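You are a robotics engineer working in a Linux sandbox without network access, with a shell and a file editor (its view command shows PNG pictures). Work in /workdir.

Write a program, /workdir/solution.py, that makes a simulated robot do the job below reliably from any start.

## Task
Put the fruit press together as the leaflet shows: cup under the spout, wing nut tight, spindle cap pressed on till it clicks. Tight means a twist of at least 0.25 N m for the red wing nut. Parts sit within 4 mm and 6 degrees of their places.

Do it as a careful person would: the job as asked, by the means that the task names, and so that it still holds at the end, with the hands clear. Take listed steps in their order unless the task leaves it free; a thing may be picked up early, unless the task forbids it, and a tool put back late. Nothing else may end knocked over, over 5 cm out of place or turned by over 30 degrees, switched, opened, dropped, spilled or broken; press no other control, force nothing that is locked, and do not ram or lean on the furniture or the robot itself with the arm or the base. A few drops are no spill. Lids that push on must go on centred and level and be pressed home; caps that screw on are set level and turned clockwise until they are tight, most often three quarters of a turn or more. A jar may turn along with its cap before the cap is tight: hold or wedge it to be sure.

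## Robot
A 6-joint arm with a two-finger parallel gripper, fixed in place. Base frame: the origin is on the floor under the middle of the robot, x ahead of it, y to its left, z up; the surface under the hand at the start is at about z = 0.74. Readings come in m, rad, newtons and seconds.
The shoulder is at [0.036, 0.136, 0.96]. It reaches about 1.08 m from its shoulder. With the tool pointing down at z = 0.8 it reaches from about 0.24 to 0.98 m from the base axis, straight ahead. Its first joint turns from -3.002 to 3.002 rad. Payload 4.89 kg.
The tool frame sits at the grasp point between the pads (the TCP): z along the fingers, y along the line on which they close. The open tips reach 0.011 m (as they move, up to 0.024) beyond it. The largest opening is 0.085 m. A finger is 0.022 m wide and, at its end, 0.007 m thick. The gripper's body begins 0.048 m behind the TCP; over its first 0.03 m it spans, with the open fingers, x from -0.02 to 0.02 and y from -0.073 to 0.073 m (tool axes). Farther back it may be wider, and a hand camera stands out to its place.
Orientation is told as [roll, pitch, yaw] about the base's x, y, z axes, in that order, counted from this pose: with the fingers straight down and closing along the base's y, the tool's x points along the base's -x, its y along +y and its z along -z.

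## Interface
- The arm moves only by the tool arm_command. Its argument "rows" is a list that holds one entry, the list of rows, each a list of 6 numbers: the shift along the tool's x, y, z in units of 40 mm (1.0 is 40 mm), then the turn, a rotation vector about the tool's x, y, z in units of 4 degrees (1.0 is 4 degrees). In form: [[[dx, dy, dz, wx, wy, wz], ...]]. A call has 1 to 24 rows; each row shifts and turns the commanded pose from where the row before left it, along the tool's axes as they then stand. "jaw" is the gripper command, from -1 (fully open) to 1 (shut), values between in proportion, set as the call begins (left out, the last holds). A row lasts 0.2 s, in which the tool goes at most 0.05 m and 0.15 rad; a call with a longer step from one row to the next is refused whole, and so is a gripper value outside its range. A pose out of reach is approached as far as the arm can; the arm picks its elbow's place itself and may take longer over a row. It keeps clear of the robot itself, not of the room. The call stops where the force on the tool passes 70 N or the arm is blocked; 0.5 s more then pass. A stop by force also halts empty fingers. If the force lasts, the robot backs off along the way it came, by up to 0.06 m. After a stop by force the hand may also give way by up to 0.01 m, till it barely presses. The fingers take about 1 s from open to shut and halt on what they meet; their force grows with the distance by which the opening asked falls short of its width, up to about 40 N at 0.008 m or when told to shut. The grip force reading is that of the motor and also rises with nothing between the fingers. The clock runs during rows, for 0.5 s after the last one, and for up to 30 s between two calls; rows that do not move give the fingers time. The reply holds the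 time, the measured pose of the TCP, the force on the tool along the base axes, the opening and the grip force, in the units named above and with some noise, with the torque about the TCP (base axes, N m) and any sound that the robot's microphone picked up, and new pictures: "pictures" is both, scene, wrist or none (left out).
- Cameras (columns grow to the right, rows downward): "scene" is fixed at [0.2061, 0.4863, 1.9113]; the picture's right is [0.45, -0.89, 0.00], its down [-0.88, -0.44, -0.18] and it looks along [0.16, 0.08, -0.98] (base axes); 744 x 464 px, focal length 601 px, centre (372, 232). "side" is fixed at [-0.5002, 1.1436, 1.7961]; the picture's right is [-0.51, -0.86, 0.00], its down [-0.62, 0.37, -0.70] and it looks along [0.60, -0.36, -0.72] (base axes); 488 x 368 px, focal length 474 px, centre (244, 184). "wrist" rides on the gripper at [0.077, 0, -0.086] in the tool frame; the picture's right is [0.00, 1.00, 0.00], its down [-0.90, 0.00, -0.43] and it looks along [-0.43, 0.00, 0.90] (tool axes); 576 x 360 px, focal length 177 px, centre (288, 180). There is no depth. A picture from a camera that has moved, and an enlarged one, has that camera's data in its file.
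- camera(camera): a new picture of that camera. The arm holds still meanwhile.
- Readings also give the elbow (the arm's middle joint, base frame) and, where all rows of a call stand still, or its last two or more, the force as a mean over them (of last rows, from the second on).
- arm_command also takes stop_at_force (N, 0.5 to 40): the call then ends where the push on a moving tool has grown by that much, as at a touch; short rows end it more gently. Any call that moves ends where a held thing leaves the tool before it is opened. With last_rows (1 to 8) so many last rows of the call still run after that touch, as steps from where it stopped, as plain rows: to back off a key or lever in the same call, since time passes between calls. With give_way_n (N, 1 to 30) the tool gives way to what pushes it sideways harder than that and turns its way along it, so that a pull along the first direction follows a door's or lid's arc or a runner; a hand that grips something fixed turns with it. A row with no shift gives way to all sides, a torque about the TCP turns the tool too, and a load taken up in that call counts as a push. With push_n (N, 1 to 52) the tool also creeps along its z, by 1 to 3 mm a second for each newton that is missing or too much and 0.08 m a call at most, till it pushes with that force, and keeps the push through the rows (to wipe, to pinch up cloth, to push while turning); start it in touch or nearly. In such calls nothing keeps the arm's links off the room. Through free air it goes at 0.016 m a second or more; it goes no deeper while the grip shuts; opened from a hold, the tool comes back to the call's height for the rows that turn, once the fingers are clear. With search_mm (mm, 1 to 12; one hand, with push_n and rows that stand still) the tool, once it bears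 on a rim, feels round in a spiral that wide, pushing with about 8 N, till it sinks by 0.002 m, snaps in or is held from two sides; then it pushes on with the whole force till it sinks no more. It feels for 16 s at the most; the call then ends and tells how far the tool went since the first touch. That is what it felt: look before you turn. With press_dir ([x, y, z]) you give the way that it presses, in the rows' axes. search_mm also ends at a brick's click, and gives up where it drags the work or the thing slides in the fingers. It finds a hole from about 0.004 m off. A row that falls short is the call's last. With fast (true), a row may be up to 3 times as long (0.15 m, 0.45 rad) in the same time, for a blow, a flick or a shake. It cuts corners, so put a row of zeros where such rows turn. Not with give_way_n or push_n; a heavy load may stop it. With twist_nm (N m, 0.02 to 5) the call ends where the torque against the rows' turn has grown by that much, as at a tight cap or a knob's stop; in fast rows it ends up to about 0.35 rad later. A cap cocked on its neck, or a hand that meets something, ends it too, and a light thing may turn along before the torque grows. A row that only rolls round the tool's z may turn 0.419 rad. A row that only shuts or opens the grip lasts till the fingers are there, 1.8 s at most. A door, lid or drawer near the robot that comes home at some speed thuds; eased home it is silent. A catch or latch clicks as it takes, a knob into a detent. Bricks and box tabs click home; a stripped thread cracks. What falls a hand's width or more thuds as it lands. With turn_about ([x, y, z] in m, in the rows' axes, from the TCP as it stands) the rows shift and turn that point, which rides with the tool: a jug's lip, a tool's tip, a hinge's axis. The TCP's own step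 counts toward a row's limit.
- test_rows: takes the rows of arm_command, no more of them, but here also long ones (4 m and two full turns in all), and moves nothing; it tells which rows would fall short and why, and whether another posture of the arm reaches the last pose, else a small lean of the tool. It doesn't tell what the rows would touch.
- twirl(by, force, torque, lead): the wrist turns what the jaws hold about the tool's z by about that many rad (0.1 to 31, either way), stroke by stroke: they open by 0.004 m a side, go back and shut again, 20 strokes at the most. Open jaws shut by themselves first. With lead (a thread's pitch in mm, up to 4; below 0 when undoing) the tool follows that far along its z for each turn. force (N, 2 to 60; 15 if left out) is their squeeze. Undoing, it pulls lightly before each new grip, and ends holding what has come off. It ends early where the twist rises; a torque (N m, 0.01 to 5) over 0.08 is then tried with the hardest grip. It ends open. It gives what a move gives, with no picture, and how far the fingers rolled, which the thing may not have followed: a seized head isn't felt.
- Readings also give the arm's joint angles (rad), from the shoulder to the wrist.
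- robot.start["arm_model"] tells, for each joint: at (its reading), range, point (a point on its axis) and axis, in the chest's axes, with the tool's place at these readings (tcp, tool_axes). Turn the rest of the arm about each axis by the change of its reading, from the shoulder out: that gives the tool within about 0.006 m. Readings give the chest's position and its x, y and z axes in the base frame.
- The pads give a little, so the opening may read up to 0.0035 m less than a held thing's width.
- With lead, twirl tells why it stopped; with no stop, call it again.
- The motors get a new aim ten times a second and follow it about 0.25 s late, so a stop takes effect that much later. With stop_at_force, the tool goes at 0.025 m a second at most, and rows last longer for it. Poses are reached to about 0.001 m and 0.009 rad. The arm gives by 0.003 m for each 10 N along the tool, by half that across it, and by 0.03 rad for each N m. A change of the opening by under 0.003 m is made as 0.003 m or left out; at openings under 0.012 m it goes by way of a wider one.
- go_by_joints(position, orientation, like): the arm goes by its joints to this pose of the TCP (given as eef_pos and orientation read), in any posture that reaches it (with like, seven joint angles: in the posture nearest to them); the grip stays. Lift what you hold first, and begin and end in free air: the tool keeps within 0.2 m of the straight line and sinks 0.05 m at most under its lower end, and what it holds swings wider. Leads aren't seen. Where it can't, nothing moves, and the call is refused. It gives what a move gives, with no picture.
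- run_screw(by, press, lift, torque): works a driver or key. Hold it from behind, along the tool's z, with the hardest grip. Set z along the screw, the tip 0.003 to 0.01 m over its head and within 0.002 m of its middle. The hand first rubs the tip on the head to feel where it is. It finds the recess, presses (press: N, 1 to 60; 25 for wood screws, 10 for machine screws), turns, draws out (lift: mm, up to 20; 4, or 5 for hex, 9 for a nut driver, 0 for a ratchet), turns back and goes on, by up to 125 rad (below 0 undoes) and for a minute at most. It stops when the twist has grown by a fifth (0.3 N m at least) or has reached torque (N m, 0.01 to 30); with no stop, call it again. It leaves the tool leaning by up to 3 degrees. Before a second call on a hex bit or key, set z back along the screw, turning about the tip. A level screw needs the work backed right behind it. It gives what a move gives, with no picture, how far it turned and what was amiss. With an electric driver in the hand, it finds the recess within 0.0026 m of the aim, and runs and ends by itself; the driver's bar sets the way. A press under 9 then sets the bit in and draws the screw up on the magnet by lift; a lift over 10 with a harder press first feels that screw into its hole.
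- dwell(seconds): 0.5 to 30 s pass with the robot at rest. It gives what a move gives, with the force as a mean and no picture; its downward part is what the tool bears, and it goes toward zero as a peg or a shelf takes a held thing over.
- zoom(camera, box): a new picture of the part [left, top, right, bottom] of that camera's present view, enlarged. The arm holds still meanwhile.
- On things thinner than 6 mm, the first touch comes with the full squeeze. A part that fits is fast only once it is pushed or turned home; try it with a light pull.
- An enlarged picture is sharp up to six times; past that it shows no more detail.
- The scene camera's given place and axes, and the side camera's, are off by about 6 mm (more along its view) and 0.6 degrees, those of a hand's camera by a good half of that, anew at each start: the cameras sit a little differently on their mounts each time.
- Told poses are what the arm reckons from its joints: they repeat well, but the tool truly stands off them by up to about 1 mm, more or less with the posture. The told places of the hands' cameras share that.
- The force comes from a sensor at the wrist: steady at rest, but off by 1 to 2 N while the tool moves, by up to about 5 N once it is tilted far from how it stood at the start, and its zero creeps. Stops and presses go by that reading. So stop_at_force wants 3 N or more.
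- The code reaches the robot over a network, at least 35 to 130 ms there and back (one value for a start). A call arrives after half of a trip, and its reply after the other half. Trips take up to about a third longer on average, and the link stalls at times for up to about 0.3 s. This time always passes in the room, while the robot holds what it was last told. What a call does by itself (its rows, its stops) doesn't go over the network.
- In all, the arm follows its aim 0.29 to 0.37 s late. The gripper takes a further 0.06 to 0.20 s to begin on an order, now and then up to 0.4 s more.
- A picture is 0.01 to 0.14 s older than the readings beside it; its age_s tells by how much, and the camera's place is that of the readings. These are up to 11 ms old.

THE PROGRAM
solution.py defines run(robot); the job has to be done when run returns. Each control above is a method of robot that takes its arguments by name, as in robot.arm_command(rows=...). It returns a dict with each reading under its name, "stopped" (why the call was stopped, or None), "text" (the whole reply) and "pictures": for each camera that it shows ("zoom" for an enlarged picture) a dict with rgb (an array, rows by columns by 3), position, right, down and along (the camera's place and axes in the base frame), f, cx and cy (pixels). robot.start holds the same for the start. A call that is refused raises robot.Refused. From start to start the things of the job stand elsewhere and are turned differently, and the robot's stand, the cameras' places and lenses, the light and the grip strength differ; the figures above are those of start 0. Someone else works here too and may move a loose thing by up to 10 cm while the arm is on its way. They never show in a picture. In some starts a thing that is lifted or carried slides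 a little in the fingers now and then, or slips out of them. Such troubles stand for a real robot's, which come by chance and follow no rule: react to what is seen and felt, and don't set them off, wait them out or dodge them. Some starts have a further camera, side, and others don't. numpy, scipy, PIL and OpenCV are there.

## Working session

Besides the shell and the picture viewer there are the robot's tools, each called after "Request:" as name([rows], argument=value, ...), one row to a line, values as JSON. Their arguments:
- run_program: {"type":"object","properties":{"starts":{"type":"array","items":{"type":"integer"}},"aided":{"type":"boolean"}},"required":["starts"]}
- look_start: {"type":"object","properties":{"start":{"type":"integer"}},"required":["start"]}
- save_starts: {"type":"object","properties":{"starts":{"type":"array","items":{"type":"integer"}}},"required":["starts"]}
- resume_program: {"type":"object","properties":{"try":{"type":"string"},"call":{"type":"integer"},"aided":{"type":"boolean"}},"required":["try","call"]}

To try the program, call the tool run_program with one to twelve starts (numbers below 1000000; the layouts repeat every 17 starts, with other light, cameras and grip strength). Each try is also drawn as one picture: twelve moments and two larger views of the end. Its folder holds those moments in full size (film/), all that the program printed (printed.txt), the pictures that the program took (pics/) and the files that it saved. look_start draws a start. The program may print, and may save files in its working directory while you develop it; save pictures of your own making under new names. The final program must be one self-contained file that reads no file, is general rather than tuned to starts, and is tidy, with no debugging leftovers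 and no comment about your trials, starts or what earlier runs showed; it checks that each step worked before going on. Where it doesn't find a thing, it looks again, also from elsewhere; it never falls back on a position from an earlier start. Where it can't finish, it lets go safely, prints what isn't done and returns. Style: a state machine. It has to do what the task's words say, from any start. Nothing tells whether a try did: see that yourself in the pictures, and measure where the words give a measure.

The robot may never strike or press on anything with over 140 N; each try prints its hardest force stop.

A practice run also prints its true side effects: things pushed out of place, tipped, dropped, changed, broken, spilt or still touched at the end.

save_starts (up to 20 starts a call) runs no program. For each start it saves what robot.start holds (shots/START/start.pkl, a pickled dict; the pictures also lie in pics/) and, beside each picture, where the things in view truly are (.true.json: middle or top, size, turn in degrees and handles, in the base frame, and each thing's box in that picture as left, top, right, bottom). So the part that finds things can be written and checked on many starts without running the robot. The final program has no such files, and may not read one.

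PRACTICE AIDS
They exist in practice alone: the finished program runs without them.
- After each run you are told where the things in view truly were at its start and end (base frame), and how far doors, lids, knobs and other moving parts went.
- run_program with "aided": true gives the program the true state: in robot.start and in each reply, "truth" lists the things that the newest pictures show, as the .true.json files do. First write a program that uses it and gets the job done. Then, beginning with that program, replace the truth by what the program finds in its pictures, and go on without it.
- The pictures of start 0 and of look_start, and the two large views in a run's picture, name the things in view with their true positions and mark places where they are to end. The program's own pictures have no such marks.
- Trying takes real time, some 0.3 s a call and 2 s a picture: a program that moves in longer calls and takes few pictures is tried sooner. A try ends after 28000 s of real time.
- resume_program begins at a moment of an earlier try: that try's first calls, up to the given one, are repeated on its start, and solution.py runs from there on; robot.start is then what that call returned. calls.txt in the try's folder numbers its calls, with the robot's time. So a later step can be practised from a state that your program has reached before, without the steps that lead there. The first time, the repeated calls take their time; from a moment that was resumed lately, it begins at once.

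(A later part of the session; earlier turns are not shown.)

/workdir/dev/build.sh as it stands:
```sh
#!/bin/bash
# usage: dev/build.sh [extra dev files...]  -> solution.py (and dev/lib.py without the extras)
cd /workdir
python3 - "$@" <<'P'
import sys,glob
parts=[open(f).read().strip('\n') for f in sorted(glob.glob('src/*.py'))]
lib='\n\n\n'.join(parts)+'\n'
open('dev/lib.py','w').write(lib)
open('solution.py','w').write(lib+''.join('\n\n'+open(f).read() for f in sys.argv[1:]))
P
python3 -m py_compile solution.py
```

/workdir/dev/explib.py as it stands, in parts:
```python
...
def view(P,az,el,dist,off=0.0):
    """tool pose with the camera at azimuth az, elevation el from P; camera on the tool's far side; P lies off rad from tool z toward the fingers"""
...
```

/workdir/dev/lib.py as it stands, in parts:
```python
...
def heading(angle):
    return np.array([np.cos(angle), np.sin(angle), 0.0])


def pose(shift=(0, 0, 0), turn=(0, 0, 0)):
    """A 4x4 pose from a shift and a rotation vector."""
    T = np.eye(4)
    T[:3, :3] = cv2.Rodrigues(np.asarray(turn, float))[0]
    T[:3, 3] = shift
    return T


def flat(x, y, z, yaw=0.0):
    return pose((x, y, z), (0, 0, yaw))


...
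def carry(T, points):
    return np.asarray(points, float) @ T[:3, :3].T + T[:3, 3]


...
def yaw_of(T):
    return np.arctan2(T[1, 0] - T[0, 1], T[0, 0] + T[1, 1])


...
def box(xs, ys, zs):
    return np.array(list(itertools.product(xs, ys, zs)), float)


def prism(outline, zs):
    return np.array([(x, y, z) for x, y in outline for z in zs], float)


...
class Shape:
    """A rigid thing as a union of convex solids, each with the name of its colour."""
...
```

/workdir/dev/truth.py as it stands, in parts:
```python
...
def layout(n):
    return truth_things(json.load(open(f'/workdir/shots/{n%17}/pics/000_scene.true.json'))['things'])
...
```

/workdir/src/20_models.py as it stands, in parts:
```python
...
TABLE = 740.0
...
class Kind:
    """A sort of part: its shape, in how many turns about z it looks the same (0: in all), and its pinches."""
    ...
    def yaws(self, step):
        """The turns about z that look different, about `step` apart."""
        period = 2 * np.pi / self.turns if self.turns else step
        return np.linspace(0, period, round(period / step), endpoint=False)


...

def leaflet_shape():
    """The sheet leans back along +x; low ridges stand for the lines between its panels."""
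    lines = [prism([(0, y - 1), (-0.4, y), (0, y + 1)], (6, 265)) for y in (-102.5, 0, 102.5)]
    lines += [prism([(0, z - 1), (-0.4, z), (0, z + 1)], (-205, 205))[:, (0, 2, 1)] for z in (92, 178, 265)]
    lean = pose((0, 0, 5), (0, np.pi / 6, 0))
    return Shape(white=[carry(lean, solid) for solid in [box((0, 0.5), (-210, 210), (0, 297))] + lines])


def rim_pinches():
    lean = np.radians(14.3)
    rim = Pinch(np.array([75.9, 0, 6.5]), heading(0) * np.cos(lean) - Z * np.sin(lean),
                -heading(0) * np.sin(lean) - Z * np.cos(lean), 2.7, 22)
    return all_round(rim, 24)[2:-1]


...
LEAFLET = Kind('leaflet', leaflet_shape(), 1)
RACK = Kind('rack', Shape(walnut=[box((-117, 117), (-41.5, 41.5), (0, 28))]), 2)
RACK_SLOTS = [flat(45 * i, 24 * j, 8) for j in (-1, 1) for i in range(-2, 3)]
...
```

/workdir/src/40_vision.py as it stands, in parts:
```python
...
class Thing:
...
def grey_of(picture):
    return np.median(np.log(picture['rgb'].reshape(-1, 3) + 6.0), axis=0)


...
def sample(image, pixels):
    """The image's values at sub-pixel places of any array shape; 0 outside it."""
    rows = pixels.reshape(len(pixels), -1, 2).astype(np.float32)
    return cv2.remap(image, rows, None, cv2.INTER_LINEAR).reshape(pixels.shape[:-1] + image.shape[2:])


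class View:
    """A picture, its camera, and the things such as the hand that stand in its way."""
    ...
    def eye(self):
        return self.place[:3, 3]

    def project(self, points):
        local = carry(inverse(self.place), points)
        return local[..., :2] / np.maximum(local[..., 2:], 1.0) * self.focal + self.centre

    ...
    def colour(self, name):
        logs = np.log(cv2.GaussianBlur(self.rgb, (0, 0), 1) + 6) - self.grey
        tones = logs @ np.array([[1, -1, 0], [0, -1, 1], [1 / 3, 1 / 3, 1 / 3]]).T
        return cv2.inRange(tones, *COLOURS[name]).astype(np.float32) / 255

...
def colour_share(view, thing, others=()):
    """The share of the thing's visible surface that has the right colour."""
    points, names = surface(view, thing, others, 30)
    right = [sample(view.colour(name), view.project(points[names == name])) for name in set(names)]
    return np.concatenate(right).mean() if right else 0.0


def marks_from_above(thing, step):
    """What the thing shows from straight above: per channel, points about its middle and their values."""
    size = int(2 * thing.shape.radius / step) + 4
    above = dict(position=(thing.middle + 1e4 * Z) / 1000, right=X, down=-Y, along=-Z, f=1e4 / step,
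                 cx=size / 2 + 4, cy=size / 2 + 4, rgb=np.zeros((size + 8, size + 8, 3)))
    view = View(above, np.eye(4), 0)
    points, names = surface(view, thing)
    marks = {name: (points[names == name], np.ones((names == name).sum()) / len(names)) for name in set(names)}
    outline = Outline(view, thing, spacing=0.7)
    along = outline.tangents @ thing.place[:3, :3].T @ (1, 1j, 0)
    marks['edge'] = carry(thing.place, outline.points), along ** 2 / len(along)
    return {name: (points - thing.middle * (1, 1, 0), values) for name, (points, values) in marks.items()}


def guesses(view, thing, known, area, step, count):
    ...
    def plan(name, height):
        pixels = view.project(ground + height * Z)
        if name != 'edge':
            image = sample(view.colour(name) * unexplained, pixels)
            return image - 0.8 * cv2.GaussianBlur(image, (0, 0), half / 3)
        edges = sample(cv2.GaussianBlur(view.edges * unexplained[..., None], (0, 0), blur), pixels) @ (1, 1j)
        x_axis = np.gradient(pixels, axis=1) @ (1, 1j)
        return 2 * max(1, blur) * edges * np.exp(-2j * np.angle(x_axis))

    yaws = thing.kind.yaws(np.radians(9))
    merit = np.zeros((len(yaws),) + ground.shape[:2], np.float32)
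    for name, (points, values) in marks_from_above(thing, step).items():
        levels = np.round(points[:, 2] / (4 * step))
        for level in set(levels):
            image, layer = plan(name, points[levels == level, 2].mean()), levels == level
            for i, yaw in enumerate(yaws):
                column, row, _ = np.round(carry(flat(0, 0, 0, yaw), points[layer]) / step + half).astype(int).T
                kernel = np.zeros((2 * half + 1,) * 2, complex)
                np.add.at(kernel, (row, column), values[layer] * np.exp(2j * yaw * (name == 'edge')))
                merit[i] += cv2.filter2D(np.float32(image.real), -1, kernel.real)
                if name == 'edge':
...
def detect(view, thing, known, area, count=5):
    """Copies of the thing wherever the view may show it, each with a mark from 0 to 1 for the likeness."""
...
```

```bash
cd /workdir && python3 - <<'E'
s=open('src/20_models.py').read()
i=s.index('def leaflet_shape'); j=s.index('def rim_pinches')
s=s[:i]+'''def leaflet_shape():
    """The sheet leans back along +x. Low ridges stand for the lines between its panels, patches for the drawings."""
    lines = [prism([(0, y - 1), (-0.4, y), (0, y + 1)], (6, 265)) for y in (-102.5, 0, 102.5)]
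    lines += [prism([(0, z - 1), (-0.4, z), (0, z + 1)], (-205, 205))[:, (0, 2, 1)] for z in (92, 178, 265)]
    patch = np.vstack([box((0,), (-28, 28), (-20, 20)), -0.5 * X])
    drawings = [patch + (0, y, z) for y in (-154, -51, 51, 154) for z in (33, 120, 206)]
    lean = pose((0, 0, 5), (0, np.pi / 6, 0))
    return Shape(white=[carry(lean, solid) for solid in [box((0, 0.5), (-210, 210), (0, 297))] + lines],
                 ink=[carry(lean, solid) for solid in drawings])


'''+s[j:]
open('src/20_models.py','w').write(s)
s=open('src/40_vision.py').read()
s=s.replace("""    'iron':""","""    'ink': ((0.02, -0.6, -2), (2.5, -0.07, 0.15)),
    'iron':""")
s=s.replace("np.ones((names == name).sum()) / len(names))","np.ones((names == name).sum()) / (names == name).sum() / len(set(names)))")
s=s.replace('''    right = [sample(view.colour(name), view.project(points[names == name])) for name in set(names)]
    return np.concatenate(right).mean() if right else 0.0''','''    shares = [sample(view.colour(name), view.project(points[names == name])).mean() for name in set(names)]
    return np.prod(shares) ** (1 / len(shares)) if shares else 0.0''')
s=s.replace("    yaws = thing.kind.yaws(np.radians(9))\n","    yaws = thing.kind.yaws(np.radians(9))\n    if thing.kind is LEAFLET:\n        yaws = np.arctan2(area[0][1], area[0][0]) + np.linspace(-0.9, 0.9, 29)\n")
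s=s.replace("return 2 * max(1, blur) * edges","return max(1, blur) * edges")
open('src/40_vision.py','w').write(s)
E
dev/build.sh; cd dev; cat > d2.py <<'E'
from truth import *
import time
FULL=Kind('full',Shape(walnut=RACK.shape.solids,pine=[carry(T,box((-14,14),(-4.5,4.5),(20,88))) for T in RACK_SLOTS]),2)
ims=[]
for n in map(int,sys.argv[1:]):
    s=pickle.load(open(f'../shots/{n}/start.pkl','rb')); p=s['pictures']['scene']
    v=View(p,np.eye(4),grey_of(p)); known=[]; tr=layout(n)
    known=[Thing(k.shape,T,k) for k,T in tr]
    for k,num in((LEAFLET,1),):
        t0=time.time()
        R=sorted(detect(v,Thing(k.shape,flat(0,0,TABLE),k),known,(780*heading(.9),650)),key=lambda r:-r[2]*r[3]*min(1,r[1]/.6))
        print(n,'%.1fs'%(time.time()-t0),' | '.join('%d,%d,%d s%.1f e%.2f c%.2f m%.2f'%(*r[0].place[:2,3],np.degrees(yaw_of(r[0].place)),*r[1:]) for r in R[:3]))
E
python3 d2.py 0 17 34 1 18 2 19 3 20 4 21 5 22 39 6 23 7 24 8 25 2>&1 | cut -c1-175;  python3 d2.py 0 17 1 18 2 19 3 20 4 21 5 22 39 6 23 7 24 8 25 2>&1 | cut -c1-175
```

```text
0 2.7s 558,816,32 s0.6 e0.67 c0.71 m0.70 | 556,796,42 s0.7 e0.17 c0.49 m0.36 | 546,679,30 s0.9 e0.18 c0.38 m0.36
17 2.7s 585,831,31 s0.6 e0.62 c0.70 m0.68 | 687,653,28 s0.6 e0.27 c0.37 m0.36 | 447,853,37 s0.9 e0.15 c0.29 m0.42
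Traceback (most recent call last):
  File "/workdir/dev/d2.py", line 6, in <module>
    s=pickle.load(open(f'../shots/{n}/start.pkl','rb')); p=s['pictures']['scene']
                  ~~~~^^^^^^^^^^^^^^^^^^^^^^^^^^^^^^^^
FileNotFoundError: [Errno 2] No such file or directory: '../shots/34/start.pkl'
0 2.7s 558,816,32 s0.6 e0.67 c0.71 m0.70 | 556,796,42 s0.7 e0.17 c0.49 m0.36 | 546,679,30 s0.9 e0.18 c0.38 m0.36
17 2.7s 585,831,31 s0.6 e0.62 c0.70 m0.68 | 687,653,28 s0.6 e0.27 c0.37 m0.36 | 447,853,37 s0.9 e0.15 c0.29 m0.42
1 2.6s 494,882,48 s1.0 e0.60 c0.63 m0.77 | 645,739,45 s1.0 e0.42 c0.41 m0.49 | 653,884,45 s1.0 e0.35 c0.38 m0.48
18 2.3s 504,882,48 s1.0 e0.58 c0.57 m0.74 | 663,882,45 s1.0 e0.36 c0.32 m0.54 | 647,739,43 s1.0 e0.31 c0.38 m0.52
2 2.1s 590,817,51 s0.9 e0.57 c0.73 m0.83 | 785,739,44 s0.9 e0.28 c0.41 m0.53 | 773,697,58 s1.0 e0.19 c0.52 m0.52
19 2.2s 610,801,52 s0.8 e0.60 c0.75 m0.75 | 1070,673,45 s0.5 e0.39 c0.43 m0.45 | 792,681,58 s0.9 e0.21 c0.53 m0.50
3 2.5s 646,834,32 s0.7 e0.55 c0.73 m0.76 | 598,828,15 s0.8 e0.18 c0.51 m0.40 | 632,793,46 s0.8 e0.18 c0.45 m0.45
20 2.7s 659,834,33 s0.8 e0.53 c0.69 m0.77 | 762,656,29 s0.9 e0.24 c0.39 m0.52 | 797,668,42 s0.8 e0.20 c0.37 m0.59
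4 2.5s 682,668,41 s0.9 e0.66 c0.70 m0.83 | 1050,673,45 s0.7 e0.33 c0.44 m0.54 | 816,510,39 s1.0 e0.35 c0.37 m0.62
21 3.0s 690,679,40 s0.9 e0.53 c0.73 m0.85 | 821,523,40 s0.8 e0.33 c0.65 m0.52 | 684,699,28 s1.0 e0.22 c0.56 m0.50
5 2.7s 721,825,50 s0.9 e0.54 c0.72 m0.83 | 712,840,39 s0.9 e0.23 c0.59 m0.44 | 860,682,42 s1.0 e0.25 c0.40 m0.61
22 2.6s 724,820,50 s0.9 e0.51 c0.70 m0.94 | 730,859,34 s0.8 e0.19 c0.53 m0.49 | 892,691,53 s1.0 e0.20 c0.43 m0.58
39 2.6s 716,821,49 s1.0 e0.66 c0.75 m0.83 | 687,974,47 s0.8 e0.28 c0.53 m0.51 | 857,827,49 s0.9 e0.20 c0.48 m0.60
6 2.5s 523,780,44 s1.0 e0.62 c0.72 m0.91 | 380,923,45 s1.0 e0.34 c0.32 m0.52 | 531,812,30 s1.0 e0.18 c0.52 m0.50
23 2.2s 501,775,44 s1.0 e0.61 c0.71 m0.79 | 637,628,40 s1.0 e0.24 c0.49 m0.60 | 837,810,47 s0.8 e0.19 c0.46 m0.56
7 1.8s 594,765,37 s1.0 e0.68 c0.64 m0.87 | 725,605,39 s0.9 e0.33 c0.42 m0.55 | 472,925,37 s1.0 e0.35 c0.31 m0.53
24 2.6s 592,767,39 s0.8 e0.51 c0.69 m0.80 | 723,609,39 s1.0 e0.33 c0.42 m0.65 | 591,782,28 s0.8 e0.19 c0.58 m0.41
8 2.6s 558,857,34 s1.0 e0.55 c0.67 m1.09 | 68,234,41 s1.0 e0.52 c0.21 m0.58 | 673,686,33 s1.0 e0.26 c0.37 m0.55
25 2.8s 574,848,32 s0.7 e0.49 c0.68 m0.76 | 689,671,33 s0.6 e0.29 c0.43 m0.35 | 537,846,18 s0.8 e0.22 c0.50 m0.37
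```

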